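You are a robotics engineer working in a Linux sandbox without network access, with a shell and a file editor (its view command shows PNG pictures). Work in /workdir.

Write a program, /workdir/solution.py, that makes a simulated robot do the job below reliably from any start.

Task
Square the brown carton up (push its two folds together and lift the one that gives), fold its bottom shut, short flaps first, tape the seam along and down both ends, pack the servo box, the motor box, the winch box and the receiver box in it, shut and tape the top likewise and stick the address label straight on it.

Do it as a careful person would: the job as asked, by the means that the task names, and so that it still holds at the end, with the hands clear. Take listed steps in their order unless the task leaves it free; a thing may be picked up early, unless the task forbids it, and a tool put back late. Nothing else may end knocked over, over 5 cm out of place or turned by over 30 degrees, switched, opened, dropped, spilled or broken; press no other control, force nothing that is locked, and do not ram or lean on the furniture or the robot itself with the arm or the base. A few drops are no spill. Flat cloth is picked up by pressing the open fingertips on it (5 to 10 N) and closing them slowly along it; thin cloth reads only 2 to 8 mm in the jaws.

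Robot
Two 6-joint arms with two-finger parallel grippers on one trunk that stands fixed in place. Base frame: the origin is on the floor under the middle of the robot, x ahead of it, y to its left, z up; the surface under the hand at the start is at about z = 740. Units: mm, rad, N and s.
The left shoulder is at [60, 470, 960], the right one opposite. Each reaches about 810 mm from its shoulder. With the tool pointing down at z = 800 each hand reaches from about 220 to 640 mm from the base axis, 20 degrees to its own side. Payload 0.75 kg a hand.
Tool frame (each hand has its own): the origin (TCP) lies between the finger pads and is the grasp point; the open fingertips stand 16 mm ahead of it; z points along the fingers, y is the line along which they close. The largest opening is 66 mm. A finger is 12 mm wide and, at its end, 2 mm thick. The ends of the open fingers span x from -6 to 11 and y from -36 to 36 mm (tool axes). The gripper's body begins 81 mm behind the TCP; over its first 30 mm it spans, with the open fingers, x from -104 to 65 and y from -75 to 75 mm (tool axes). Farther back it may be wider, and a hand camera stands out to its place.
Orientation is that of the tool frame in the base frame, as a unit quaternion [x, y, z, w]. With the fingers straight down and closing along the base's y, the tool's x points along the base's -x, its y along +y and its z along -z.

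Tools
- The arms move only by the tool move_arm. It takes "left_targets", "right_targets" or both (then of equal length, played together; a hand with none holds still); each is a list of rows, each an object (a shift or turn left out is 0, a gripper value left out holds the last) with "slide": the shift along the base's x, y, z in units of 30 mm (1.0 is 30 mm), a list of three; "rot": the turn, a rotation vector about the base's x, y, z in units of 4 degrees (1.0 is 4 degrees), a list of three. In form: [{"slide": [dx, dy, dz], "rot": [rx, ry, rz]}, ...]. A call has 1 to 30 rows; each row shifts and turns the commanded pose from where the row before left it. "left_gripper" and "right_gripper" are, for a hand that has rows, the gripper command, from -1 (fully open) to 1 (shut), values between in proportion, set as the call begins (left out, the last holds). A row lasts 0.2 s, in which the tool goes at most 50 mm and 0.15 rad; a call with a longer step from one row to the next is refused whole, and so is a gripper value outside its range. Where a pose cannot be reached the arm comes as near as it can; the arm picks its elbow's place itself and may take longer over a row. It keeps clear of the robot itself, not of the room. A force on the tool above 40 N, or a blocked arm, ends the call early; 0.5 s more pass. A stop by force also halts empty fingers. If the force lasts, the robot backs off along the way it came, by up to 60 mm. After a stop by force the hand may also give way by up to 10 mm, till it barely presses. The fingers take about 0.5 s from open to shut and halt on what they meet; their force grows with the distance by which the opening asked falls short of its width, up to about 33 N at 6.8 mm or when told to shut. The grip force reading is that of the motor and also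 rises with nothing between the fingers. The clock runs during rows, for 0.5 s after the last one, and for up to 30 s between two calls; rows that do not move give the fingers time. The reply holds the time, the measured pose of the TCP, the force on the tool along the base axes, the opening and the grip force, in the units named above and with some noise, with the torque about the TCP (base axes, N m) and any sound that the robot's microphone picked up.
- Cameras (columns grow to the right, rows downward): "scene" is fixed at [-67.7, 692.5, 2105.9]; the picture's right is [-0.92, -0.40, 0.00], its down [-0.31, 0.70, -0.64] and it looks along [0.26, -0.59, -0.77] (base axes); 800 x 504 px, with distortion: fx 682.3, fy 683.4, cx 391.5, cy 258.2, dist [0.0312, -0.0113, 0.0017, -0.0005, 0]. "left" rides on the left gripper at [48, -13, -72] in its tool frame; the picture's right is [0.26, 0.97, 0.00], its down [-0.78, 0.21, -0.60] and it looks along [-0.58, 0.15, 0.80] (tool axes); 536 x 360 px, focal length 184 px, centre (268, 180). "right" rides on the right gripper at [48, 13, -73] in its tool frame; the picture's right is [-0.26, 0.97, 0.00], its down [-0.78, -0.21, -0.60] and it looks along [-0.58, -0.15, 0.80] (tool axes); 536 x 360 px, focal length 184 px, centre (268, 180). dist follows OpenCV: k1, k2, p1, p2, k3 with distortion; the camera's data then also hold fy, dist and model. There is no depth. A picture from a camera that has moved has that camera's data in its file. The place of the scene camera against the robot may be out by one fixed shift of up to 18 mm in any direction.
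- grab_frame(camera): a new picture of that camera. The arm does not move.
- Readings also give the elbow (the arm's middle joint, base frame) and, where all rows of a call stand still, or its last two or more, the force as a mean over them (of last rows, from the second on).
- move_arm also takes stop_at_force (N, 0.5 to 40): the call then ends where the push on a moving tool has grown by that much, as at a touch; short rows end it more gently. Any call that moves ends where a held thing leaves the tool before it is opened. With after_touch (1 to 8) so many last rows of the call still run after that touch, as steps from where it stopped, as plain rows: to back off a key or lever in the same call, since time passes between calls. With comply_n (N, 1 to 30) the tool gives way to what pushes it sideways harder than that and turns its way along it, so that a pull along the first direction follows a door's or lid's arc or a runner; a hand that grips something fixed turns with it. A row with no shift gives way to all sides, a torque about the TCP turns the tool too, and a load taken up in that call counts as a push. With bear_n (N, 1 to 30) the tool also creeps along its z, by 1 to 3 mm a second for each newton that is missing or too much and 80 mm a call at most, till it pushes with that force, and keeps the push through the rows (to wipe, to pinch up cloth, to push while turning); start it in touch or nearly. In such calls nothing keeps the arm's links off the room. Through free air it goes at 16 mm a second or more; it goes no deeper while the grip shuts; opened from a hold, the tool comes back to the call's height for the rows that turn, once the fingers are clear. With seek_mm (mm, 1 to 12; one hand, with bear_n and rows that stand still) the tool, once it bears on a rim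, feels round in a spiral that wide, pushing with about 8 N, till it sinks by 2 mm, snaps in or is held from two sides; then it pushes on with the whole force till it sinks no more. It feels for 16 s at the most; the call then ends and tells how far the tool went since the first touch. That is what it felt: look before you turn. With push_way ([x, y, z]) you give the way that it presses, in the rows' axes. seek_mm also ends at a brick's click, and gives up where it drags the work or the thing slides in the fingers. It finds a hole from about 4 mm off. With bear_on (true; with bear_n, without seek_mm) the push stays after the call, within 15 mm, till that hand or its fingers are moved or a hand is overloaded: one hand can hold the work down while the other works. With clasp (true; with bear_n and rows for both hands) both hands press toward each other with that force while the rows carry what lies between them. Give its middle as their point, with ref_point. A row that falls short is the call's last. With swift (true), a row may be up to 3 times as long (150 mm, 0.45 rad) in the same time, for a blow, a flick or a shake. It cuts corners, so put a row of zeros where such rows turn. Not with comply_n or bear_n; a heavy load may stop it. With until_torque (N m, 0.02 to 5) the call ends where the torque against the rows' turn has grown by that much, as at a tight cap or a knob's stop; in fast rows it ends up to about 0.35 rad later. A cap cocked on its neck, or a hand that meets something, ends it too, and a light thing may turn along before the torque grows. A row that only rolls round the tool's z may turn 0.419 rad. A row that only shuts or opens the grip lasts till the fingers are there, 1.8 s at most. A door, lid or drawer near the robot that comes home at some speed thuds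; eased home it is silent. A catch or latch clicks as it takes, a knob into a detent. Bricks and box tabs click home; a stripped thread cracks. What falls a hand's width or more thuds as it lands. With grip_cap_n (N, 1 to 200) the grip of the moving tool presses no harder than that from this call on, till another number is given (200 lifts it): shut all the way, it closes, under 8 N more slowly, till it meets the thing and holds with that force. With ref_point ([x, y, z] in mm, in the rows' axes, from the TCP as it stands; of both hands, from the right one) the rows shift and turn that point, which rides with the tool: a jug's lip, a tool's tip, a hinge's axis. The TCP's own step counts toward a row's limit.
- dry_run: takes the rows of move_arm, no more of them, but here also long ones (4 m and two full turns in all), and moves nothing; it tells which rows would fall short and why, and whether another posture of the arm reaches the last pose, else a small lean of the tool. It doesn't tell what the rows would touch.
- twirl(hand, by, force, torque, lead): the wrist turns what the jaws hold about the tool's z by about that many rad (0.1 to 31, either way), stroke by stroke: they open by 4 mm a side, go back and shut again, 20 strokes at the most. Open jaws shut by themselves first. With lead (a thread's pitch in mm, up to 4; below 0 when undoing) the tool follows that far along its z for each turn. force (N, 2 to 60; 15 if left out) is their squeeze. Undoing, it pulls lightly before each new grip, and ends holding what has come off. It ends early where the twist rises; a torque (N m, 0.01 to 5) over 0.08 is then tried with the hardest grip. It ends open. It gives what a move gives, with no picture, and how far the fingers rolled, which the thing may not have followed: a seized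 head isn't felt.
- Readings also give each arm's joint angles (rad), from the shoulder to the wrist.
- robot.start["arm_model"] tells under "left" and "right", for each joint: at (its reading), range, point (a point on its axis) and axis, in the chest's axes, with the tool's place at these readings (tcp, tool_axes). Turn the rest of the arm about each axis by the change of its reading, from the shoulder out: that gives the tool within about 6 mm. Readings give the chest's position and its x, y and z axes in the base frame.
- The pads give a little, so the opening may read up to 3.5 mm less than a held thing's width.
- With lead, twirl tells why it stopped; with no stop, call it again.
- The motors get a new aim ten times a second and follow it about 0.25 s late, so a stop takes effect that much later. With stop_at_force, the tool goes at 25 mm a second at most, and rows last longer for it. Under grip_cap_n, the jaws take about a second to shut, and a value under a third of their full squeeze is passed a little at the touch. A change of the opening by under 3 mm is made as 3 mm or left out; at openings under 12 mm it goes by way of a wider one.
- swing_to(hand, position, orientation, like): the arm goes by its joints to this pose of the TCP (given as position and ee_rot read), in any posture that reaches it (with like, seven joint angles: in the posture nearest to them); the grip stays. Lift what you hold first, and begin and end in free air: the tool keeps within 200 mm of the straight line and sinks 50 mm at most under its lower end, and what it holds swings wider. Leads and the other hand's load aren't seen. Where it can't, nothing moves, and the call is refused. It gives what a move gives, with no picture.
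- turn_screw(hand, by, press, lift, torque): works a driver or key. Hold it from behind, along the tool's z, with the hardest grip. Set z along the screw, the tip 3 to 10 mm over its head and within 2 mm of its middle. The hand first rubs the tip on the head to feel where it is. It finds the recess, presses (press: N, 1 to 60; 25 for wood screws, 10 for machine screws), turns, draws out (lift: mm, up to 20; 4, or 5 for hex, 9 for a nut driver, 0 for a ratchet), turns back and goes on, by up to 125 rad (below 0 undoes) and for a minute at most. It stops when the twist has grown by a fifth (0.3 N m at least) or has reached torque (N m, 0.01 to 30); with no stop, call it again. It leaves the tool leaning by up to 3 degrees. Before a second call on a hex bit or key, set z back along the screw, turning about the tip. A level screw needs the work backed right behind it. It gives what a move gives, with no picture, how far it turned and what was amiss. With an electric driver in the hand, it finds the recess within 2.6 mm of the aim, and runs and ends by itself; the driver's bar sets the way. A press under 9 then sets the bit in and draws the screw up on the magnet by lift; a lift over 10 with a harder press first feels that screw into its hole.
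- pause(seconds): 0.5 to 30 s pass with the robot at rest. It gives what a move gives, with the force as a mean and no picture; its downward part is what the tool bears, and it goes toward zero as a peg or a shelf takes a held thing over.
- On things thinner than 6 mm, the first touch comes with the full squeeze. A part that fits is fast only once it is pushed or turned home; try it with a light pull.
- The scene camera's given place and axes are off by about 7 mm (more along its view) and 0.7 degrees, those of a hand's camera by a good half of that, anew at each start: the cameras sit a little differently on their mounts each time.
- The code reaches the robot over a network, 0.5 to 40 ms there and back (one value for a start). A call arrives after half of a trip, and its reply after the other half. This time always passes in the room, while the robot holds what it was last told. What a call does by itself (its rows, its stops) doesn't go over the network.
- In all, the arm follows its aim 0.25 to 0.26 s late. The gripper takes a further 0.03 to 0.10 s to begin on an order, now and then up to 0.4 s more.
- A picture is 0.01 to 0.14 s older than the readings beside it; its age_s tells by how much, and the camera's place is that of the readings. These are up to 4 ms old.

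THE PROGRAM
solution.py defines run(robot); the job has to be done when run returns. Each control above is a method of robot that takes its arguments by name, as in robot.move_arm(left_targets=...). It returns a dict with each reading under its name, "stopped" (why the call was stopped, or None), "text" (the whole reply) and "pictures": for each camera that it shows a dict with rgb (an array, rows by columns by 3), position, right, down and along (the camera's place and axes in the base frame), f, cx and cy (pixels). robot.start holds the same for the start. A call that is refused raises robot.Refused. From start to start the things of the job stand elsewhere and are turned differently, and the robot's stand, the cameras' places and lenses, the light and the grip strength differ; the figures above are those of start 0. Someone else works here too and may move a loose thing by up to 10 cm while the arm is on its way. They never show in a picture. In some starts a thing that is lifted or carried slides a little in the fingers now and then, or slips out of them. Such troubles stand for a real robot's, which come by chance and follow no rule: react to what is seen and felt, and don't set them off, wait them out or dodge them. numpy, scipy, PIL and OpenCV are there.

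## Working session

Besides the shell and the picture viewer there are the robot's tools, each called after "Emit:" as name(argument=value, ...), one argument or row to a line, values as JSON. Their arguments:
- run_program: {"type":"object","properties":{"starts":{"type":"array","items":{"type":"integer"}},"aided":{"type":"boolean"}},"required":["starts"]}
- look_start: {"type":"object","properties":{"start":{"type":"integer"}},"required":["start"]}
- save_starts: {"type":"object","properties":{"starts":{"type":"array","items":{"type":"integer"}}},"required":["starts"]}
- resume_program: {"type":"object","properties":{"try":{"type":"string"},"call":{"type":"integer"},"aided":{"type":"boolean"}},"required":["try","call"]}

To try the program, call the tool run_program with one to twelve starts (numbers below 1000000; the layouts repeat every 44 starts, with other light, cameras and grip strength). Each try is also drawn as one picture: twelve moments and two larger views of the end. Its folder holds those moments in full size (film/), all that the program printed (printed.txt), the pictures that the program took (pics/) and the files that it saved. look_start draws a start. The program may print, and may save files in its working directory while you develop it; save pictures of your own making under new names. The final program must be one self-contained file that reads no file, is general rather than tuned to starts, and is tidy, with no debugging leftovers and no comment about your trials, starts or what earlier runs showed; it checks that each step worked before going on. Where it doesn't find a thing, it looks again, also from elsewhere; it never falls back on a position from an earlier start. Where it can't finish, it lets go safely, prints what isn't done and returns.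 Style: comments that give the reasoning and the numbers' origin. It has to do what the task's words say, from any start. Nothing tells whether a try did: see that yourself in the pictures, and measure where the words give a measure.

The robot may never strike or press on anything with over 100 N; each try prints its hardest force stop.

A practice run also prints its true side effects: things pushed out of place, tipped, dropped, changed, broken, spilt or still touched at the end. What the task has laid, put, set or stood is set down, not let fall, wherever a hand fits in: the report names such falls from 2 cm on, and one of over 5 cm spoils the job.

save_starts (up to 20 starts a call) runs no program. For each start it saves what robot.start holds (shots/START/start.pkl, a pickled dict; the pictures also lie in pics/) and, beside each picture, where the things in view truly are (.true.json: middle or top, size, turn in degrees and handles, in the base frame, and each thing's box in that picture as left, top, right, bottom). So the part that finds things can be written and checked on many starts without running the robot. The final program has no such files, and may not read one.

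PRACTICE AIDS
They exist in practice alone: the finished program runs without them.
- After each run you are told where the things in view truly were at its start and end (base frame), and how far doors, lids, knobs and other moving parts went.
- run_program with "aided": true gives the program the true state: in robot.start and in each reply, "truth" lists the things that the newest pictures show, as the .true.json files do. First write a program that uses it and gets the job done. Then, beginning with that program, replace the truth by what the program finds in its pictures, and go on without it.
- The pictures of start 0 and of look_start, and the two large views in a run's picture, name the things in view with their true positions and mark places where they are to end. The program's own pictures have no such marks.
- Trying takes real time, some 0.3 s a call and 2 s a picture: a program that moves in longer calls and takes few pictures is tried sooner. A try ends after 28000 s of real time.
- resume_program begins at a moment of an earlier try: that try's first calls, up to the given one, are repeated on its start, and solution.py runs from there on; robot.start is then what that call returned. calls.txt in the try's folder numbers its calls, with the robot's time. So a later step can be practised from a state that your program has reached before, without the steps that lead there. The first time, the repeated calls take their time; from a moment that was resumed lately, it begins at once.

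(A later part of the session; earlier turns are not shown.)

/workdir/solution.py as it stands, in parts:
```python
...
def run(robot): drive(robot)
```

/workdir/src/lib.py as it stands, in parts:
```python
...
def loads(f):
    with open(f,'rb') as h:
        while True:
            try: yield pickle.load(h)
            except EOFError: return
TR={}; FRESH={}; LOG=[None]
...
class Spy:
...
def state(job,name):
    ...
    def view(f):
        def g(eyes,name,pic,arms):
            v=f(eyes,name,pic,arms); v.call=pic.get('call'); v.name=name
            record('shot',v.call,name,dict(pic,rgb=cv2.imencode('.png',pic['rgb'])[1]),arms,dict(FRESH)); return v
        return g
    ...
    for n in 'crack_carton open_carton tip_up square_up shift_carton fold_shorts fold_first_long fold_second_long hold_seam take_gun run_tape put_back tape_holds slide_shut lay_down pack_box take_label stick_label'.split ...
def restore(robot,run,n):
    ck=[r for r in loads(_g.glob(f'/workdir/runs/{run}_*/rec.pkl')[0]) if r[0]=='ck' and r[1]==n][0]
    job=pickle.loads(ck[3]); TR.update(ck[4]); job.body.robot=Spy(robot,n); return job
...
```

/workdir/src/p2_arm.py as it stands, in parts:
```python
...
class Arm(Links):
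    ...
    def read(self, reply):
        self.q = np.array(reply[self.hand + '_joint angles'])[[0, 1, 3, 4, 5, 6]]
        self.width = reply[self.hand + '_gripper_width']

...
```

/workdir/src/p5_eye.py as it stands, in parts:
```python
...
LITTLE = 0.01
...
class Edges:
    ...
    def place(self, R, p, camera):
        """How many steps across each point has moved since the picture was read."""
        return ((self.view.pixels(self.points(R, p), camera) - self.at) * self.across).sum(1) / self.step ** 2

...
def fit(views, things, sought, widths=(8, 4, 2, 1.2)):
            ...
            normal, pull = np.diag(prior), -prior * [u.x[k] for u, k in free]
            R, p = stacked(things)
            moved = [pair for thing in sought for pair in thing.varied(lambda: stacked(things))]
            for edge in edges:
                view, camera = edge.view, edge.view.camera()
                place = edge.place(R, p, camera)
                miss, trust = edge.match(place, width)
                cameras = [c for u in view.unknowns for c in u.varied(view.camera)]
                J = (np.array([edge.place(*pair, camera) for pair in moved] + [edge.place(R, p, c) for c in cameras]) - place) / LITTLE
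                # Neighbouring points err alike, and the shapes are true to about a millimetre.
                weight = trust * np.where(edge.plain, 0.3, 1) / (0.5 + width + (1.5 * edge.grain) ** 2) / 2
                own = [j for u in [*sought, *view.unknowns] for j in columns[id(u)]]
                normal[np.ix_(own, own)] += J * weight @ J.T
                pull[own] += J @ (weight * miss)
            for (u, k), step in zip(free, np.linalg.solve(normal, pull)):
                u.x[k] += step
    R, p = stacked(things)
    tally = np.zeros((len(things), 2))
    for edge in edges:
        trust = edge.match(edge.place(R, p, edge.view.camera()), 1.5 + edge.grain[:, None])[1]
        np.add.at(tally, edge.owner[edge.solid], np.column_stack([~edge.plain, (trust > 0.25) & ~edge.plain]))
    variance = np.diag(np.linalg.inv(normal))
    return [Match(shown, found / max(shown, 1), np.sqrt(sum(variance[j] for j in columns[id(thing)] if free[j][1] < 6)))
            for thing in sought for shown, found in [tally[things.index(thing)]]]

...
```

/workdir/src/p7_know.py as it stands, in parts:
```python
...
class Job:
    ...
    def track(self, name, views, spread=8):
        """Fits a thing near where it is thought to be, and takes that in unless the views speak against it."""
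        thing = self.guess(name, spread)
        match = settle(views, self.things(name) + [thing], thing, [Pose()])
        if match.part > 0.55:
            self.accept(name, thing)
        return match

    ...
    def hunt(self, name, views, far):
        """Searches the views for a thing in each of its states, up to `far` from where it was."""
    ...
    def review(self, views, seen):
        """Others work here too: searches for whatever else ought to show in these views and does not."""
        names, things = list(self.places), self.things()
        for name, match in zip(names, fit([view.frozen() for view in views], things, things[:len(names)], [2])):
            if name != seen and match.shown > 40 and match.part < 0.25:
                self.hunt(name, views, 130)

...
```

```bash
cd /workdir; python - <<'E'
import re
p='src/p5_eye.py'; s=open(p).read()
old=s[s.index("                J = (np.array([edge.place(*pair"):s.index("                normal[np.ix_")]
new='''                own = [j for u in [*sought, *view.unknowns] for j in columns[id(u)]]
                varied = [edge.place(*pair, camera) for pair in moved] + [edge.place(R, p, c) for c in cameras]
                J = (np.reshape(varied, (len(own), len(place))) - place) / LITTLE
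                # Neighbouring points err alike, and the shapes are true to about a millimetre.
                weight = trust * np.where(edge.plain, 0.3, 1) / (0.5 + width + (1.5 * edge.grain) ** 2) / 2
'''
s=s.replace(old,new); open(p,'w').write(s)
p='src/lib.py'; s=open(p).read()
s=s.replace("""_g.glob(f'/workdir/runs/{run}_*/rec.pkl')[0]""","""rundir(run)+'/rec.pkl'""")
s=s.replace("def restore(","""def rundir(run): return (_g.glob(f'/workdir/runs/{run}')+_g.glob(f'/workdir/runs/{run.replace("/","_start")}')+_g.glob(f'/workdir/runs/{run}_*'))[0]
class Rec:
    '''a run's records, for work offline'''
    def __init__(s,run):
        s.all=list(loads(rundir(run)+'/rec.pkl')); s.shots={r[1]:r for r in s.all if r[0]=='shot'}; s.seen=[r for r in s.all if r[0] in('track','hunt')]
    def shot(s,n):
        _,_,name,pic,arms,_=s.shots[n]; return name,dict(pic,rgb=cv2.imdecode(pic['rgb'],1)),arms
    def at(s,n,k=0):
        '''job, name, views of the k-th track/hunt record at call n'''
        r=[r for r in s.seen if r[1]==n][k]; job=pickle.loads(r[5]); FRESH.clear(); FRESH.update(r[6])
        for m,x in s.shots.items():
            if m<=n: TR.update(x[5])
        return job,r[2],s.views(job,r[3])
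    def views(s,job,calls):
        vs=[job.eyes.view(*s.shot(c)) for c in calls]
        for v,c in zip(vs,calls): v.call=c; v.name=s.shots[c][2]
        return vs
def restore(""")
open(p,'w').write(s)
E
cat > t1.py <<'E'
import sys; sys.path.insert(0,'src'); from lib import *
for st in (1,0,5,9):
    R=Rec(f'090/{st}'); job,name,views=R.at(R.seen[-1][1])
    t=time.time(); print(job.track(name,views),state(job,name)); job.review(views,name); print('review',round(time.time()-t,1))
    for n in ['carton','servo box','tape gun']:
        t=time.time(); m=job.hunt(n,views,130); print(n,m,state(job,n),round(time.time()-t,1))
E
python t1.py
```

```text
Match(shown=np.float64(236.0), part=np.float64(0.9364406779661016), doubt=np.float64(1.8540521574123685)) l[388,-234,745] y0 W2  | err[-2,0,0] y0 W0 
review 0.1
carton Match(shown=np.float64(225.0), part=np.float64(0.9422222222222222), doubt=np.float64(0.9900734297034968)) l[388,-234,745] y0 W2  | err[-2,0,0] y0 W-0  0.1
servo box Match(shown=np.float64(22.0), part=np.float64(1.0), doubt=np.float64(3.8586631624948935)) [283,157,765] y-7 | err[-1,-1,0] y-1 1.2
tape gun Match(shown=np.float64(126.0), part=np.float64(0.8809523809523809), doubt=np.float64(1.0508619042416183)) [453,-514,769] y4 | err[-9,3,0] y0 0.1
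Match(shown=np.float64(257.0), part=np.float64(0.9922178988326849), doubt=np.float64(1.720690342081321)) l[342,-353,746] y-5 W3  | err[-2,1,1] y0 W1 
review 0.1
carton Match(shown=np.float64(255.0), part=np.float64(1.0), doubt=np.float64(0.8669540790730902)) l[342,-353,746] y-5 W3  | err[-2,1,1] y0 W1  0.1
servo box Match(shown=np.float64(11.0), part=np.float64(1.0), doubt=np.float64(5.1930128709263705)) [292,46,765] y-2 | err[-3,-1,0] y0 1.2
tape gun Match(shown=np.float64(160.0), part=np.float64(0.9375), doubt=np.float64(1.2170035104532908)) [419,-648,769] y14 | err[-4,4,0] y1 0.1
Match(shown=np.float64(290.0), part=np.float64(0.9413793103448276), doubt=np.float64(1.728924350977669)) l[395,-276,745] y1 W2  | err[-2,2,0] y1 W0 
review 0.1
carton Match(shown=np.float64(288.0), part=np.float64(0.9375), doubt=np.float64(0.7129215963283118)) l[394,-276,745] y1 W2  | err[-2,2,0] y1 W0  0.1
servo box Match(shown=np.float64(37.0), part=np.float64(0.972972972972973), doubt=np.float64(2.8255345062578723)) [288,114,765] y3 | err[-7,2,0] y3 0.1
tape gun Match(shown=np.float64(184.0), part=np.float64(0.9565217391304348), doubt=np.float64(1.1005591745594194)) [413,-592,769] y11 | err[-4,6,0] y1 0.1
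Match(shown=np.float64(151.0), part=np.float64(0.3443708609271523), doubt=np.float64(2.593794438212785)) [491,-542,769] y12 | err[26,11,0] y2
review 0.1
carton Match(shown=np.float64(288.0), part=np.float64(0.9618055555555556), doubt=np.float64(1.1199043786362057)) l[452,-228,742] y-0 W-0  | err[7,5,-3] y-0 W-2  0.1
servo box Match(shown=np.float64(7.0), part=np.float64(0.0), doubt=np.float64(22.5)) [345,159,765] y0 | err[2,2,0] y0 1.2
tape gun Match(shown=np.float64(149.0), part=np.float64(0.9664429530201343), doubt=np.float64(0.9425898451206844)) [464,-547,769] y11 | err[-1,6,0] y1 0.1
```

Emit:
run_program(
  starts=[1,0,5,9],
  aided=true,
)

```text
start 1: the program ran to its end; ended at 1225 s after 975 calls; force stops 0; side effects: post carton left is still touched; picture: runs/091_start1/film.png
truly, at the start (base frame, mm): brown carton middle [395.0, -148.0, 742.0], turned -90.0 degrees; servo box middle [289.0, 159.0, 765.0], turned -96.0 degrees; brown carton inside top [350.0, -148.0, 828.0], turned -90.0 degrees; motor box middle [279.0, 59.0, 769.0], turned -96.0 degrees; winch box middle [382.0, 149.0, 767.0], turned -96.0 degrees; receiver box middle [372.0, 50.0, 761.0], turned -96.0 degrees; address label middle [519.0, 82.0, 815.0], turned -90.0 degrees; goods board middle [331.0, 104.0, 744.0], turned -96.0 degrees; brown carton back wall middle [395.0, -318.0, 752.0], turned to 178.0 degrees (shut 90.0, open 0.0); brown carton back bottom flap middle [301.0, -318.0, 752.0], turned to 0.0 degrees (shut 90.0, open 0.0); brown carton left wall middle [395.0, -113.0, 749.0], turned to 2.0 degrees (shut 90.0, open 0.0); brown carton front bottom flap middle [301.0, -148.0, 742.0], turned to 0.0 degrees (shut 90.0, open 0.0); brown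 carton left bottom flap middle [305.0, -113.0, 749.0], turned to 0.0 degrees (shut 90.0, open 0.0); brown carton right wall middle [395.0, -353.0, 745.0], turned to 2.0 degrees (shut 90.0, open 0.0); brown carton right bottom flap middle [305.0, -353.0, 745.0], turned to -0.0 degrees (shut 90.0, open 0.0); brown carton back top flap middle [489.0, -318.0, 752.0], turned to 0.0 degrees (shut 90.0, open 0.0)
truly, at the end (base frame, mm): brown carton middle [368.0, -85.0, 792.0], turned -33.0 degrees; address label middle [354.0, -114.0, 871.0], turned -124.0 degrees; red tape gun middle [475.0, -515.0, 769.0], turned 4.0 degrees; brown carton back top flap middle [294.0, -203.0, 869.0], turned to 52.6 degrees (shut 90.0, open 0.0); brown carton right top flap middle [387.0, -202.0, 841.0], turned to 88.2 degrees (shut 90.0, open 0.0); brown carton back wall middle [276.0, -232.0, 792.0], turned to 91.0 degrees (shut 90.0, open 0.0); brown carton right wall middle [424.0, -225.0, 792.0], turned to 89.0 degrees (shut 90.0, open 0.0)
truly, parts that move: brown carton back wall turns from 90 (shut) to 0 (open) degrees: 178 at the start, 45 to 178 on the way, 91 at the end; brown carton back bottom flap turns from 90 (shut) to 0 (open) degrees: 0 at the start, -16.6 to 90.3 on the way, 90 at the end; brown carton left wall turns from 90 (shut) to 0 (open) degrees: 2 at the start, 2 to 116.4 on the way, 89 at the end; brown carton front bottom flap turns from 90 (shut) to 0 (open) degrees: 0 at the start, -0.1 to 90.3 on the way, 90 at the end; brown carton left bottom flap turns from 90 (shut) to 0 (open) degrees: 0 at the start, 0 to 96.8 on the way, 89.7 at the end; brown carton right wall turns from 90 (shut) to 0 (open) degrees: 2 at the start, 2 to 135 on the way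, 89 at the end; brown carton right bottom flap turns from 90 (shut) to 0 (open) degrees: -0 at the start, -0 to 112.1 on the way, 89.7 at the end; brown carton back top flap turns from 90 (shut) to 0 (open) degrees: 0 at the start, -1.3 to 90.3 on the way, 52.6 at the end
Once more, as the carton is not to be seen.
Once more, as the carton is not to be seen.
Once more, as the right hand was stopped.
Once more, as the right hand was stopped.
DONE

start 0: the program ran to its end; ended at 509 s after 358 calls; force stops 3, the hardest at 40 N; side effects: none; picture: runs/091_start0/film.png
truly, at the start (base frame, mm): brown carton middle [350.0, -270.0, 742.0], turned -95.0 degrees; servo box middle [294.0, 46.0, 765.0], turned -92.0 degrees; brown carton inside top [306.0, -266.0, 828.0], turned -95.0 degrees; motor box middle [291.0, -54.0, 769.0], turned -92.0 degrees; winch box middle [388.0, 42.0, 767.0], turned -92.0 degrees; receiver box middle [385.0, -58.0, 761.0], turned -92.0 degrees; address label middle [529.0, -4.0, 815.0], turned -90.0 degrees; brown carton back top flap middle [429.0, -447.0, 752.0], turned to 0.0 degrees (shut 90.0, open 0.0); brown carton back wall middle [335.0, -439.0, 752.0], turned to 178.0 degrees (shut 90.0, open 0.0); brown carton front top flap middle [444.0, -278.0, 742.0], turned to 0.0 degrees (shut 90.0, open 0.0); brown carton left top flap middle [443.0, -243.0, 749.0], turned to 0.0 degrees (shut 90.0, open 0.0); brown carton left wall middle [353.0, -235.0, 749.0], turned to 2.0 degrees (shut 90.0, open 0.0); goods board middle [339.0, -6.0, 744.0], turned -92.0 degrees; brown carton back bottom flap middle [242.0, -431.0, 752.0], turned to 0.0 degrees (shut 90.0, open 0.0); brown carton front bottom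 flap middle [257.0, -262.0, 742.0], turned to 0.0 degrees (shut 90.0, open 0.0); leaflet middle [723.0, -315.0, 873.0], turned -91.0 degrees
truly, at the end (base frame, mm): brown carton middle [434.0, -355.0, 863.0], turned -167.0 degrees; servo box middle [292.0, 48.0, 765.0], turned -91.0 degrees; motor box middle [290.0, -52.0, 769.0], turned -91.0 degrees; winch box middle [386.0, 46.0, 767.0], turned -91.0 degrees; receiver box middle [385.0, -54.0, 761.0], turned -91.0 degrees; address label middle [529.0, -4.0, 815.0], turned -90.0 degrees; brown carton left wall middle [356.0, -373.0, 985.0], turned to 86.4 degrees (shut 90.0, open 0.0); brown carton left top flap middle [376.0, -461.0, 985.0], turned to 0.2 degrees (shut 90.0, open 0.0); brown carton left bottom flap middle [341.0, -305.0, 949.0], turned to 57.3 degrees (shut 90.0, open 0.0); brown carton back wall middle [265.0, -394.0, 864.0], turned to 93.6 degrees (shut 90.0, open 0.0); brown carton back bottom flap middle [242.0, -303.0, 864.0], turned to -2.0 degrees (shut 90.0, open 0.0); brown carton front bottom flap middle [414.0, -264.0, 863.0], turned to -1.5 degrees (shut 90.0, open 0.0); brown carton back top flap middle [290.0, -484.0, 863.0], turned to 5.9 degrees (shut 90.0, open 0.0); brown carton front top flap middle [454.0, -447.0, 863.0], turned to 0.6 degrees (shut 90.0, open 0.0); brown carton right bottom flap middle [327.0, -310.0, 779.0], turned to 60.9 degrees (shut 90.0, open 0.0); goods board middle [338.0, -3.0, 744.0], turned -91.0 degrees
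truly, parts that move: brown carton back top flap turns from 90 (shut) to 0 (open) degrees: 0 at the start, -6.9 to 16.4 on the way, 5.9 at the end; brown carton back wall turns from 90 (shut) to 0 (open) degrees: 178 at the start, 45 to 178 on the way, 93.6 at the end; brown carton front top flap turns from 90 (shut) to 0 (open) degrees: 0 at the start, -0.2 to 1.4 on the way, 0.6 at the end; brown carton left top flap turns from 90 (shut) to 0 (open) degrees: 0 at the start, -1.4 to 3.1 on the way, 0.2 at the end; brown carton left wall turns from 90 (shut) to 0 (open) degrees: 2 at the start, 2 to 135.1 on the way, 86.4 at the end; brown carton back bottom flap turns from 90 (shut) to 0 (open) degrees: 0 at the start, -20.5 to 22.4 on the way, -2 at the end; brown carton front bottom flap turns from 90 (shut) to 0 (open) degrees: 0 at the start, -5.5 to 1.4 on the way, -1.5 at the end; brown carton left bottom flap turns from 90 (shut) to 0 (open) degrees: 0 at the start, 0 to 99.1 on the way, 57.3 at the end
Once more, as a flap has not stayed down.
Once more, as a flap has not stayed down.
Once more, as a flap has not stayed down.
Once more, as a flap has not stayed down.
Once more, as the left arm met something on its way.
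Once more, as the left arm met something on its way.
FAILED Trouble('the carton is not to be seen')

start 5: the program ran to its end; ended at 234 s after 121 calls; force stops 1, the hardest at 47 N; side effects: post carton back bottom is still touched; post carton left bottom is still touched; picture: runs/091_start5/film.png
truly, at the start (base frame, mm): brown carton middle [395.0, -198.0, 742.0], turned -90.0 degrees; servo box middle [293.0, 107.0, 765.0], turned -90.0 degrees; brown carton inside top [350.0, -198.0, 828.0], turned -90.0 degrees; motor box middle [293.0, 7.0, 769.0], turned -90.0 degrees; winch box middle [387.0, 107.0, 767.0], turned -90.0 degrees; receiver box middle [387.0, 7.0, 761.0], turned -90.0 degrees; address label middle [519.0, 32.0, 815.0], turned -90.0 degrees; goods board middle [340.0, 57.0, 744.0], turned -90.0 degrees; label feeder middle [545.0, 32.0, 777.0], turned -90.0 degrees; brown carton left bottom flap middle [305.0, -163.0, 749.0], turned to 0.0 degrees (shut 90.0, open 0.0); brown carton left wall middle [395.0, -163.0, 749.0], turned to 2.0 degrees (shut 90.0, open 0.0); brown carton front bottom flap middle [301.0, -198.0, 742.0], turned to 0.0 degrees (shut 90.0, open 0.0); brown carton left top flap middle [485.0, -163.0, 749.0], turned to 0.0 degrees (shut 90.0, open 0.0); brown carton back bottom flap middle [301.0, -368.0, 752.0], turned to 0.0 degrees (shut 90.0, open 0.0); brown carton front top flap middle [489.0, -198.0, 742.0], turned to 0.0 degrees (shut 90.0, open 0.0); brown carton back wall middle [395.0, -368.0, 752.0], turned to 178.0 degrees (shut 90.0, open 0.0)
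truly, at the end (base frame, mm): brown carton middle [261.0, -223.0, 900.0], turned -97.0 degrees; servo box middle [292.0, 116.0, 765.0], turned -90.0 degrees; brown carton inside top [352.0, -229.0, 935.0], turned -97.0 degrees; motor box middle [292.0, 16.0, 769.0], turned -90.0 degrees; winch box middle [386.0, 115.0, 767.0], turned -90.0 degrees; receiver box middle [386.0, 17.0, 761.0], turned -91.0 degrees; address label middle [519.0, 32.0, 815.0], turned -90.0 degrees; brown carton left bottom flap middle [370.0, -116.0, 965.0], turned to -4.9 degrees (shut 90.0, open 0.0); brown carton back bottom flap middle [435.0, -265.0, 979.0], turned to 2.3 degrees (shut 90.0, open 0.0); brown carton right bottom flap middle [339.0, -359.0, 998.0], turned to -0.9 degrees (shut 90.0, open 0.0); brown carton left wall middle [358.0, -130.0, 877.0], turned to 79.1 degrees (shut 90.0, open 0.0); brown carton front bottom flap middle [275.0, -212.0, 992.0], turned to 4.5 degrees (shut 90.0, open 0.0); brown carton back wall middle [425.0, -277.0, 887.0], turned to 100.9 degrees (shut 90.0, open 0.0); brown carton right wall middle [329.0, -370.0, 910.0], turned to 79.1 degrees (shut 90.0, open 0.0); brown carton left top flap middle [348.0, -140.0, 788.0], turned to -1.1 degrees (shut 90.0, open 0.0); brown carton back top flap middle [405.0, -286.0, 796.0], turned to 12.2 degrees (shut 90.0, open 0.0)
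truly, parts that move: brown carton left bottom flap turns from 90 (shut) to 0 (open) degrees: 0 at the start, -4.9 to 1.5 on the way, -4.9 at the end; brown carton left wall turns from 90 (shut) to 0 (open) degrees: 2 at the start, 2 to 110.4 on the way, 79.1 at the end; brown carton front bottom flap turns from 90 (shut) to 0 (open) degrees: 0 at the start, -0.1 to 4.5 on the way, 4.5 at the end; brown carton left top flap turns from 90 (shut) to 0 (open) degrees: 0 at the start, -1.1 to 0 on the way, -1.1 at the end; brown carton back bottom flap turns from 90 (shut) to 0 (open) degrees: 0 at the start, -17.3 to 8.8 on the way, 2.3 at the end; brown carton front top flap turns from 90 (shut) to 0 (open) degrees: 0 at the start, 0 to 0.9 on the way, 0.8 at the end; brown carton back wall turns from 90 (shut) to 0 (open) degrees: 178 at the start, 45 to 178 on the way, 100.9 at the end; brown carton back top flap turns from 90 (shut) to 0 (open) degrees: 0 at the start, 0 to 12.2 on the way, 12.2 at the end
Once more, as the right hand was stopped or lost its hold.
Once more, as the right hand was stopped or lost its hold.
FAILED Trouble('the carton is not to be seen')

start 9: the program ran to its end; ended at 585 s after 435 calls; force stops 10, the hardest at 43 N; side effects: none; picture: runs/091_start9/film.png
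truly, at the start (base frame, mm): servo box middle [343.0, 157.0, 765.0], turned -90.0 degrees; brown carton inside top [400.0, -148.0, 828.0], turned -90.0 degrees; motor box middle [343.0, 57.0, 769.0], turned -90.0 degrees; winch box middle [437.0, 157.0, 767.0], turned -90.0 degrees; receiver box middle [437.0, 57.0, 761.0], turned -90.0 degrees; address label middle [569.0, 82.0, 815.0], turned -90.0 degrees; goods board middle [390.0, 107.0, 744.0], turned -90.0 degrees; brown carton left bottom flap middle [355.0, -113.0, 749.0], turned to 0.0 degrees (shut 90.0, open 0.0); brown carton left wall middle [445.0, -113.0, 749.0], turned to 2.0 degrees (shut 90.0, open 0.0); label feeder middle [595.0, 82.0, 777.0], turned -90.0 degrees; brown carton front bottom flap middle [351.0, -148.0, 742.0], turned to 0.0 degrees (shut 90.0, open 0.0); brown carton left top flap middle [535.0, -113.0, 749.0], turned to 0.0 degrees (shut 90.0, open 0.0); brown carton front top flap middle [539.0, -148.0, 742.0], turned to 0.0 degrees (shut 90.0, open 0.0); brown carton back bottom flap middle [351.0, -318.0, 752.0], turned to 0.0 degrees (shut 90.0, open 0.0); brown carton right bottom flap middle [355.0, -353.0, 745.0], turned to -0.0 degrees (shut 90.0, open 0.0); brown carton back wall middle [445.0, -318.0, 752.0], turned to 178.0 degrees (shut 90.0, open 0.0)
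truly, at the end (base frame, mm): brown carton middle [304.0, -249.0, 876.0], turned -3.0 degrees; servo box middle [342.0, 160.0, 765.0], turned -90.0 degrees; brown carton inside top [309.0, -162.0, 921.0], turned -3.0 degrees; motor box middle [341.0, 60.0, 769.0], turned -90.0 degrees; winch box middle [436.0, 160.0, 767.0], turned -90.0 degrees; receiver box middle [434.0, 62.0, 761.0], turned -93.0 degrees; address label middle [569.0, 82.0, 815.0], turned -90.0 degrees; brown carton back bottom flap middle [386.0, -76.0, 966.0], turned to -25.5 degrees (shut 90.0, open 0.0); brown carton left bottom flap middle [222.0, -163.0, 966.0], turned to -1.5 degrees (shut 90.0, open 0.0); brown carton right bottom flap middle [448.0, -170.0, 961.0], turned to 28.5 degrees (shut 90.0, open 0.0); brown carton back wall middle [384.0, -95.0, 876.0], turned to 114.8 degrees (shut 90.0, open 0.0); brown carton left wall middle [223.0, -164.0, 876.0], turned to 65.2 degrees (shut 90.0, open 0.0); brown carton front bottom flap middle [304.0, -250.0, 970.0], turned to -1.3 degrees (shut 90.0, open 0.0); brown carton right wall middle [466.0, -180.0, 876.0], turned to 65.2 degrees (shut 90.0, open 0.0); brown carton back top flap middle [384.0, -95.0, 783.0], turned to 0.1 degrees (shut 90.0, open 0.0); brown carton left top flap middle [224.0, -164.0, 787.0], turned to 0.8 degrees (shut 90.0, open 0.0)
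truly, parts that move: brown carton left bottom flap turns from 90 (shut) to 0 (open) degrees: 0 at the start, -7.9 to 8.9 on the way, -1.5 at the end; brown carton left wall turns from 90 (shut) to 0 (open) degrees: 2 at the start, 2 to 135 on the way, 65.2 at the end; brown carton front bottom flap turns from 90 (shut) to 0 (open) degrees: 0 at the start, -3.1 to 1.4 on the way, -1.3 at the end; brown carton left top flap turns from 90 (shut) to 0 (open) degrees: 0 at the start, -0.8 to 1.5 on the way, 0.8 at the end; brown carton front top flap turns from 90 (shut) to 0 (open) degrees: 0 at the start, -0.7 to 2.5 on the way, 0.7 at the end; brown carton back bottom flap turns from 90 (shut) to 0 (open) degrees: 0 at the start, -48.2 to 0 on the way, -25.5 at the end; brown carton right bottom flap turns from 90 (shut) to 0 (open) degrees: -0 at the start, -0 to 52.6 on the way, 28.5 at the end; brown carton back wall turns from 90 (shut) to 0 (open) degrees: 178 at the start, 45 to 178 on the way, 114.8 at the end
Once more, as the carton is not to be seen.
Once more, as the carton is not to be seen.
Once more, as a flap has not stayed down.
Once more, as a flap has not stayed down.
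Once more, as a flap has not stayed down.
Once more, as a flap has not stayed down.
Once more, as a flap has not stayed down.
Once more, as a flap has not stayed down.
Once more, as a flap has not stayed down.
Once more, as a flap has not stayed down.
Once more, as a flap has not stayed down.
Once more, as a flap has not stayed down.
FAILED Trouble('one of its steps fails again and again')
```

```bash
cd /workdir; cut -c1-190 runs/091_start1/log.txt
```

```text
gauge [-5,0,0] bo[326,104,744]y-6 se[284,159,765]y-6|err[1,0,0]y0 mo[274,59,769]y-6|err[0,0,0]y-0 wi[378,148,767]y-6|err[1,0,0]y-0 re[367,49,761]y-6|err[1,-1,0]y-0 fe[514,80,815]y-0|err[0,-1
== 39 stage 0 square the carton up
  41 track carton sr 239/95%/1.8 l[389,-234,746] y0 W2  | err[-1,-1,1] y0 W0 
41 t70 crack_carton 21 0
  53 track carton slr 373/96%/1.1 l[389,-233,747] y-0 W3  | err[-1,0,2] y-0 W1 
  64 track carton slr 350/99%/1.3 l[381,-229,754] y1 W8  | err[-1,-1,0] y-0 W0 
64 t117 open_carton
  78 track carton slr 428/96%/1.2 l[381,-229,754] y1 W8  | err[-1,0,0] y-0 W0 
  93 track carton slr 272/45%/2.9! l[381,-227,809] y1 W52  | err[-3,-12,-18] y-4 W-25 
  93 hunt carton slr 265/90%/1.0 l[383,-216,825] y3 W79 ft-7 | err[-1,-1,-1] y-1 W2 ft=0 3s
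  93 track carton slr 256/91%/1.9 l[383,-215,825] y4 W79 ft-7 | err[-1,0,-1] y-0 W1 ft=0
93 t163 tip_up bottom [331,-186] 
  100 track carton slr 371/88%/1.6 l[383,-219,825] y4 W76 ft-11 | err[-1,-1,-2] y0 W0 
  117 track carton slr 353/93%/1.7 b[327,-179,876] y10 W73  | err[-31,5,-6] y2 W0  TILT[-0.9 -0.1  0.3]
117 t194 square_up
  131 track carton slr 505/90%/1.2 b[326,-178,876] y10 W73  | err[-2,0,-1] y-0 W0 
  148 track carton slr 423/82%/1.6 b[326,-178,876] y9 W95  | err[1,1,-1] y-0 W1 
== 148 stage 1 shut and tape its bottom
  151 track carton slr 426/82%/1.6 b[326,-179,876] y9 W95  | err[1,0,-1] y-0 W1 
151 t228 shift_carton [331,-160] 
  159 track carton slr 403/78%/1.8 b[325,-179,876] y9 W94  | err[0,0,-1] y-0 W0 
  172 track carton slr 402/73%/3.2 b[322,-146,876] y39 W98  | err[9,-8,-1] y-0 W8 
172 t246 shift_carton [331,-160] 
  178 track carton slr 451/74%/2.3 b[317,-144,876] y40 W93  | err[3,-6,-1] y-0 W3 
  191 track carton slr 383/70%/2.9 b[326,-154,876] y49 W98  | err[7,-8,-1] y-1 W9 
  191 hunt carton slr 377/75%/1.3 b[317,-147,876] y48 W90  | err[-2,-1,-1] y-1 W1  2s
  191 track carton slr 381/79%/1.8 b[318,-147,876] y48 W90  | err[-1,-1,-1] y-1 W1 
191 t261 fold_shorts
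  200 track carton slr 313/82%/1.9 b[319,-148,876] y49 W89 lb5 | err[0,-2,-1] y-0 W0 
  208 track carton slr 243/62%/2.0 b[315,-145,876] y48 W91 lb91 rb93 | err[-1,-1,-1] y-0 W0 rb=106
  208 hunt carton slr 239/69%/1.5 b[315,-144,876] y48 W90 lb91 rb104 | err[-1,0,-1] y-0 W-0  2s
  208 track carton slr 248/71%/1.7 b[316,-143,876] y48 W90 lb91 rb106 | err[0,1,-1] y-0 W-0 
208 t287 fold_first_long
  216 track carton slr 238/84%/1.6 b[316,-145,876] y48 W90 lb90 rb109 | err[0,0,-1] y-0 W-0 
  226 track carton slr 472/40%/1.8! b[316,-145,876] y48 W90 lb90 bb90 rb109 | err[7,5,-11] y-1 W-2 rb=90 TILT[-1.  -0.1  0. ]
  226 hunt carton slr 467/47%/1.4! b[316,-145,876] y48 W90 lb90 bb90 rb109 | err[7,5,-11] y-1 W-2 rb=90 TILT[-1.  -0.1  0. ] 4s
  229 track carton slrr 652/48%/1.5! b[316,-145,876] y48 W90 lb90 bb90 rb109 | err[7,5,-13] y-1 W-2 rb=90 TILT[-1.  -0.1  0. ]
  229 hunt carton slrr 574/49%/1.1! b[316,-145,876] y48 W90 lb90 bb90 rb109 | err[7,5,-13] y-1 W-2 rb=90 TILT[-1.  -0.1  0. ] 5s
  231 track carton slrrr 858/57%/1.2 b[311,-144,876] y49 W91 fb-8 lb79 bb97 rb118 | err[2,6,-13] y-1 W-1 fb=-0 lb=90 bb=90 rb=90 TILT[-1.  -0.1  0. ]
  231 hunt carton slrrr 796/53%/1.1 b[312,-143,876] y54 W87 fb-10 lb75 bb99 rb117 | err[2,6,-13] y5 W-5 fb=-0 lb=90 bb=90 rb=90 TILT[-1.  -0.1  0. ] 3s
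  231 track carton slrrr 865/51%/1.1 b[312,-143,876] y54 W87 fb-10 lb75 bb99 rb117 | err[2,6,-13] y5 W-5 fb=-0 lb=90 bb=90 rb=90 TILT[-1.  -0.1  0. ]
231 t324 fold_second_long
     right room -1 (69, 30, 0) slack 268 q5 0.9
  238 track carton slr 309/40%/1.6! b[312,-143,876] y54 W87 fb-10 lb75 bb99 rb117 | err[2,6,-13] y5 W-5 fb=-0 lb=90 bb=90 rb=90 TILT[-1.  -0.1  0. ]
  241 track carton slr 292/38%/1.6! b[312,-143,876] y54 W87 fb-10 lb75 bb99 rb117 | err[2,6,-13] y5 W-5 fb=-0 lb=90 bb=90 rb=90 TILT[-1.  -0.1  0. ]
  241 hunt carton slr 306/44%/1.3! b[312,-143,876] y54 W87 fb-10 lb75 bb99 rb117 | err[2,6,-13] y5 W-5 fb=-0 lb=90 bb=90 rb=90 TILT[-1.  -0.1  0. ] 2s
  244 track carton slrr 410/36%/1.4! b[312,-143,876] y54 W87 fb-10 lb75 bb99 rb117 | err[2,6,-13] y4 W-5 fb=-0 lb=90 bb=90 rb=90 TILT[-1.  -0.1  0. ]
  244 hunt carton slrr 414/43%/1.3! b[312,-143,876] y54 W87 fb-10 lb75 bb99 rb117 | err[2,6,-13] y4 W-5 fb=-0 lb=90 bb=90 rb=90 TILT[-1.  -0.1  0. ] 2s
  246 track carton slrrr 520/40%/1.2! b[312,-143,876] y54 W87 fb-10 lb75 bb99 rb117 | err[2,6,-13] y4 W-5 fb=-0 lb=90 bb=90 rb=90 TILT[-1.  -0.1  0. ]
  246 hunt carton slrrr 576/47%/1.3! b[312,-143,876] y54 W87 fb-10 lb75 bb99 rb117 | err[2,6,-13] y4 W-5 fb=-0 lb=90 bb=90 rb=90 TILT[-1.  -0.1  0. ] 3s
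  248 track carton slrrrr 705/39%/1.1! b[312,-143,876] y54 W87 fb-10 lb75 bb99 rb117 | err[2,6,-13] y4 W-5 fb=-0 lb=90 bb=90 rb=90 TILT[-1.  -0.1  0. ]
  248 hunt carton slrrrr 779/40%/0.8! b[312,-143,876] y54 W87 fb-10 lb75 bb99 rb117 | err[2,6,-13] y4 W-5 fb=-0 lb=90 bb=90 rb=90 TILT[-1.  -0.1  0. ] 3s
  !!248 fold_second_long: Trouble('the carton is not to be seen') line [317]
  252 track carton slr 404/81%/1.4 b[328,-133,876] y53 W90 lb88 bb100 rb114 | err[1,0,-1] y-0 W-0 bb=51 rb=87
252 t359 fold_first_long
  257 track carton slr 404/83%/1.5 b[329,-133,876] y53 W90 lb88 bb99 rb113 | err[1,0,-1] y-0 W-0 bb=51 rb=87
  266 track carton slr 433/90%/1.3 b[330,-138,876] y53 W90 lb89 bb98 rb99 | err[3,1,-1] y-1 W0 bb=90 rb=90
266 t371 fold_second_long
  272 track carton slr 316/87%/1.3 b[328,-140,876] y54 W89 lb90 bb92 rb90 | err[1,-1,-1] y-0 W-0 
  279 track carton slr 267/86%/1.6 b[331,-139,876] y54 W89 fb88 lb81 bb53 rb93 | err[1,-2,-1] y-0 W0 lb=90
279 t388 hold_seam
  287 track carton slr 265/80%/1.3 b[332,-139,876] y53 W89 fb89 lb81 bb52 rb93 | err[2,-2,-1] y-0 W0 lb=90
  293 track carton slr 263/88%/1.4 b[330,-140,876] y54 W89 fb90 lb83 bb91 rb93 | err[1,-1,-1] y0 W0 lb=90
293 t403 take_gun
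  300 track gun slr 159/91%/1.4 [456,-517,769] y4 | err[-5,-1,0] y0
  313 track gun slr 197/68%/2.8 [457,-516,878] y5 held[45,-20,0][0,0,0] | err[-4,2,-1] y-0
  313 hunt gun slr 125/30%/7.8! [457,-516,878] y5 held[45,-20,0][0,0,0] | err[-4,2,-1] y-0 0s
313 t422 run_tape
   >>324 heard: rip, rip
   >>330 heard: rip, rip, rip, rip
   >>338 heard: rip, rip, rip
   >>347 heard: rip
   >>349 heard: snap
359 t503 put_back tape gun
  374 track carton slr 292/82%/1.5 b[330,-140,876] y54 W89 fb90 lb83 bb90 rb93 | err[0,0,-1] y-0 W-0 lb=90
374 t529 tape_holds
  383 track carton slrlr 528/87%/1.0 b[329,-141,876] y54 W89 fb90 lb83 bb89 rb93 | err[0,0,-1] y-0 W-0 lb=90
== 383 stage 2 turn it over
  386 track carton slr 299/92%/1.3 b[329,-141,876] y53 W89 fb90 lb82 bb89 rb93 | err[-1,-1,-1] y-1 W0 lb=90
386 t538 slide_shut [366,-168] 
  395 track carton slr 379/92%/1.1 b[330,-141,876] y54 W89 fb90 lb82 bb89 rb93 | err[1,0,-1] y-0 W0 lb=90
  403 track carton slr 376/95%/1.1 b[359,-167,876] y11 W89 fb90 lb82 bb90 rb93 | err[0,-1,-1] y-0 W0 lb=90
403 t560 lay_down [381,-168]
  412 track carton slr 364/84%/1.3 b[359,-166,876] y11 W89 fb90 lb81 bb89 rb93 | err[0,0,-1] y-0 W-0 lb=90
  445 track carton slr 333/86%/1.8 l[394,-172,827] y8 W89 fb90 lb82 bb89 rt9 rb93 | err[-1,1,-2] y0 W0 lb=90
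445 t617 tip_up top [331,-266] 
  456 track carton slr 366/88%/1.4 l[395,-174,827] y8 W89 fb90 lb83 bb89 rt11 rb93 | err[0,-1,-2] y-0 W-0 
  467 track carton slr 266/96%/1.5 t[328,-270,794] y85 W89 rt12 | err[0,3,2] y-0 W-0 
== 467 stage 3 pack the servo box
  469 track servo sr 44/66%/3.6 [284,166,765] y-6 | err[2,0,0] y0
  469 hunt servo sr 24/100%/5.2! [284,166,765] y-6 | err[2,0,0] y0 2s
469 t647 pack_box servo box
  478 track servo slr 110/38%/3.7! [284,166,765] y-6 | err[-13,27,0] y-1
  481 track servo slr 102/45%/3.0! [284,166,765] y-6 | err[-13,27,0] y-1
  481 hunt servo slr 96/83%/1.7 [299,138,765] y-6 | err[1,-1,0] y-1 0s
  481 track servo slr 96/83%/2.0 [299,138,765] y-6 | err[1,-1,0] y-1
     left room 5 (0, 0, 96) slack 190 q5 0.9
  487 track servo slr 93/85%/1.8 [299,138,765] y-6 | err[1,-2,0] y-1
  497 track servo slr 65/80%/3.7 [267,-51,809] y0 held[0,0,5] | err[0,-2,-1] y0
  511 track servo slr 61/89%/2.4 [267,-49,756] y0 | err[0,0,0] y0
511 t686 pack_box servo box
     right room 4 (90, 8, 180) slack 159 q5 0.8
  519 track servo slr 83/100%/1.8 [268,-50,756] y0 | err[1,0,0] y0
     right room 3 (-5, 8, 180) slack 216 q5 1.2
  535 track carton slr 262/91%/1.6 t[327,-276,794] y86 W89 rt10 | err[-1,-1,2] y-0 W-0 lb=90
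  538 track servo slr 54/91%/4.2! [345,-271,968] y-95 held[-1,0,6] | err[-1,-2,-4] y-0
  554 track servo slr 48/92%/2.4 [383,-280,764] y-94 | err[-1,-2,1] y-0
  554 hunt receiver slr 51/53%/6.2! [367,49,761] y-6 | err[1,-9,0] y-0 2s
== 554 stage 4 pack the motor box
  557 track motor slr 31/74%/2.9 [273,64,769] y-6 | err[0,-2,0] y-0
  557 hunt receiver slr 51/51%/6.2! [367,49,761] y-6 | err[1,-9,0] y-0 2s
557 t736 pack_box motor box
  565 track motor slr 90/83%/2.0 [272,67,769] y-6 | err[-1,0,0] y-0
     right room 4 (176, 32, 0) slack 160 q5 1.7
  581 track carton slr 231/91%/1.8 t[328,-276,794] y86 W89 rt10 | err[0,0,2] y-0 W-0 lb=90
  584 track motor slr 54/96%/3.9 [307,-276,975] y87 held[-1,1,4] | err[-2,0,-2] y1
  596 track motor slr 39/100%/2.7 [274,-274,766] y86 | err[0,-1,-1] y-0
== 596 stage 5 pack the winch box
  598 track winch sl 55/98%/2.4 [378,155,767] y-7 | err[1,-2,0] y-1
598 t782 pack_box winch box
  605 track winch sl 76/100%/1.9 [377,155,767] y-6 | err[1,-1,0] y-0
  618 track winch slr 73/79%/3.5 [267,47,821] y0 held[-2,0,5] | err[1,-2,-1] y-1
  629 track winch slr 51/80%/2.9 [266,44,767] y1 | err[0,-4,0] y-0
629 t811 pack_box winch box
  638 track winch slr 94/97%/1.9 [266,49,767] y1 | err[0,1,0] y0
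     right room 6 (-4, 32, 0) slack 259 q5 1.0
  652 track carton slr 259/86%/1.8 t[328,-276,794] y86 W89 rt10 | err[0,-1,2] y0 W-0 
  655 track winch slr 60/93%/3.7 [345,-276,1004] y-94 held[1,0,4] | err[1,-1,-3] y0
  667 track winch slr 44/84%/3.0 [382,-281,801] y-94 | err[-2,0,4] y-0
== 667 stage 6 pack the receiver box
  669 track receiver sl 15/67%/5.0! [366,55,761] y-6 | err[-1,-3,0] y-0
  672 track receiver slr 36/72%/3.6 [366,57,761] y-6 | err[0,0,0] y-0
672 t857 pack_box receiver box
  680 track receiver slr 75/93%/2.0 [366,56,761] y-6 | err[0,-1,0] y-0
  694 track receiver slr 61/66%/4.3! [266,48,816] y-0 held[1,0,8] | err[1,-3,-2] y-0
  707 track receiver slr 50/70%/3.0 [267,49,761] y0 | err[0,0,0] y0
  707 hunt receiver slr 50/70%/3.0 [267,49,761] y0 | err[0,0,0] y0 2s
  707 track receiver slr 50/70%/3.0 [267,50,761] y0 | err[0,0,0] y0
707 t888 pack_box receiver box
  715 track receiver slr 86/71%/2.2 [266,51,761] y1 | err[0,2,0] y1
     right room 3 (176, 32, 0) slack 145 q5 1.8
  728 track carton slr 263/92%/1.9 t[328,-276,794] y86 W89 rt10 | err[0,0,2] y-0 W-0 
  731 track receiver slr 53/83%/4.2! [313,-275,1003] y87 held[5,0,8] | err[-3,-1,-3] y1
  742 track receiver slr 39/64%/3.0 [271,-275,796] y87 | err[-3,0,-3] y1
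  742 hunt receiver slr 15/60%/5.8! [271,-275,796] y87 | err[-3,0,-3] y1 2s
== 742 stage 7 shut and tape its top
  745 track carton slr 282/96%/1.9 t[328,-276,794] y86 W89 rt10 | err[0,0,2] y-0 W-0 
745 t933 shift_carton [331,-160] 
  750 track carton slr 292/97%/1.8 t[328,-278,794] y86 W89 rt10 | err[0,-2,2] y-0 W-0 
  761 track carton slr 242/88%/1.9 t[329,-166,794] y52 W89 rt10 | err[0,-2,2] y-0 W-0 
761 t948 fold_shorts
  773 track carton slr 235/86%/1.8 t[327,-166,794] y52 W89 rt10 | err[-2,-1,2] y-0 W-0 
  784 track carton slr 182/66%/2.1 t[323,-164,794] y52 W89 lt93 rt106 | err[-2,-2,2] y-0 W-0 
  784 hunt carton slr 184/66%/1.3 t[323,-164,794] y52 W89 lt93 rt106 | err[-2,-2,2] y-0 W-0  0s
  784 track carton slr 184/66%/2.1 t[323,-164,794] y52 W89 lt93 rt106 | err[-2,-2,2] y-0 W-0 
784 t977 fold_first_long
  791 track carton slr 153/84%/1.3 t[323,-162,794] y52 W89 lt93 rt110 | err[0,0,2] y-0 W-0 
  801 track carton slr 334/72%/1.2 t[317,-165,794] y55 W89 ft91 lt91 rt108 | err[0,-1,2] y-0 W0 rt=90
  801 hunt board slr 34/94%/2.5 [323,112,744] y-5 0s
801 t999 fold_second_long
  808 track carton slr 218/79%/1.3 t[317,-164,794] y55 W89 ft93 lt91 bt4 rt107 | err[0,0,2] y-0 W0 rt=90
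  815 track carton slr 197/91%/1.2 t[318,-165,794] y54 W89 ft55 lt90 bt90 rt107 | err[1,-1,2] y-0 W-0 rt=90
815 t1018 hold_seam
  823 track carton slr 215/93%/1.3 t[319,-164,794] y55 W89 ft56 lt90 bt94 rt107 | err[2,0,2] y-0 W-0 rt=90
  829 track carton slr 190/88%/1.4 t[318,-166,794] y55 W89 ft93 lt90 bt94 rt107 | err[2,-2,2] y-0 W-0 rt=90
829 t1034 take_gun
  836 track gun slr 161/84%/1.4 [459,-515,769] y4 | err[-5,0,0] y0
  848 track gun slr 207/69%/3.0 [458,-513,878] y4 held[45,-20,0][0,1,0] | err[-5,2,-1] y-0
  848 hunt gun slr 176/38%/3.9! [458,-513,878] y4 held[45,-20,0][0,1,0] | err[-5,2,-1] y-0 0s
848 t1053 run_tape
   >>856 heard: rip
   >>864 heard: rip, rip
   >>865 stopped in row 1 (right hand): the arm was blocked; the commanded pose is now the measured one L[0,2,4] R[2,-3,3]
   >>867 heard: rip, rip
   >>875 stopped in row 9 (right hand): the arm was blocked; the commanded pose is now the measured one L[-2,2,1] R[5,3,-7]
  !!875 run_tape: Trouble('the right hand was stopped') line [437, 417]
   >>876 heard: snap
876 t1106 put_back tape gun
  894 track carton slr 198/72%/1.9 t[318,-163,794] y56 W89 ft93 lt90 bt94 rt107 | err[2,-3,2] y0 W-0 ft=52 bt=47 rt=88
894 t1130 tape_holds
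  903 track carton slrlr 448/81%/1.0 t[317,-162,794] y56 W89 ft92 lt90 bt94 rt107 | err[1,-1,2] y-0 W-0 ft=52 bt=47 rt=88
== 903 stage 8 stick the label on
  906 track carton slr 302/85%/1.2 t[317,-162,794] y56 W88 ft92 lt90 bt94 rt107 | err[0,-1,2] y-0 W-1 ft=52 bt=47 rt=88
906 t1137 take_label
  915 track feeder slr 240/80%/2.0 [513,79,815] y-1 | err[-1,-2,0] y-1
920 t1156 stick_label 
  929 track carton slr 227/51%/1.5! t[317,-162,794] y56 W88 ft92 lt90 bt94 rt107 | err[0,-1,2] y-0 W-1 ft=52 bt=47 rt=88
  971 track label rslr 260/46%/1.5! [341,-126,849] y-34 | err[-8,-12,-22] y0
DONE 21 min cpu 87
```

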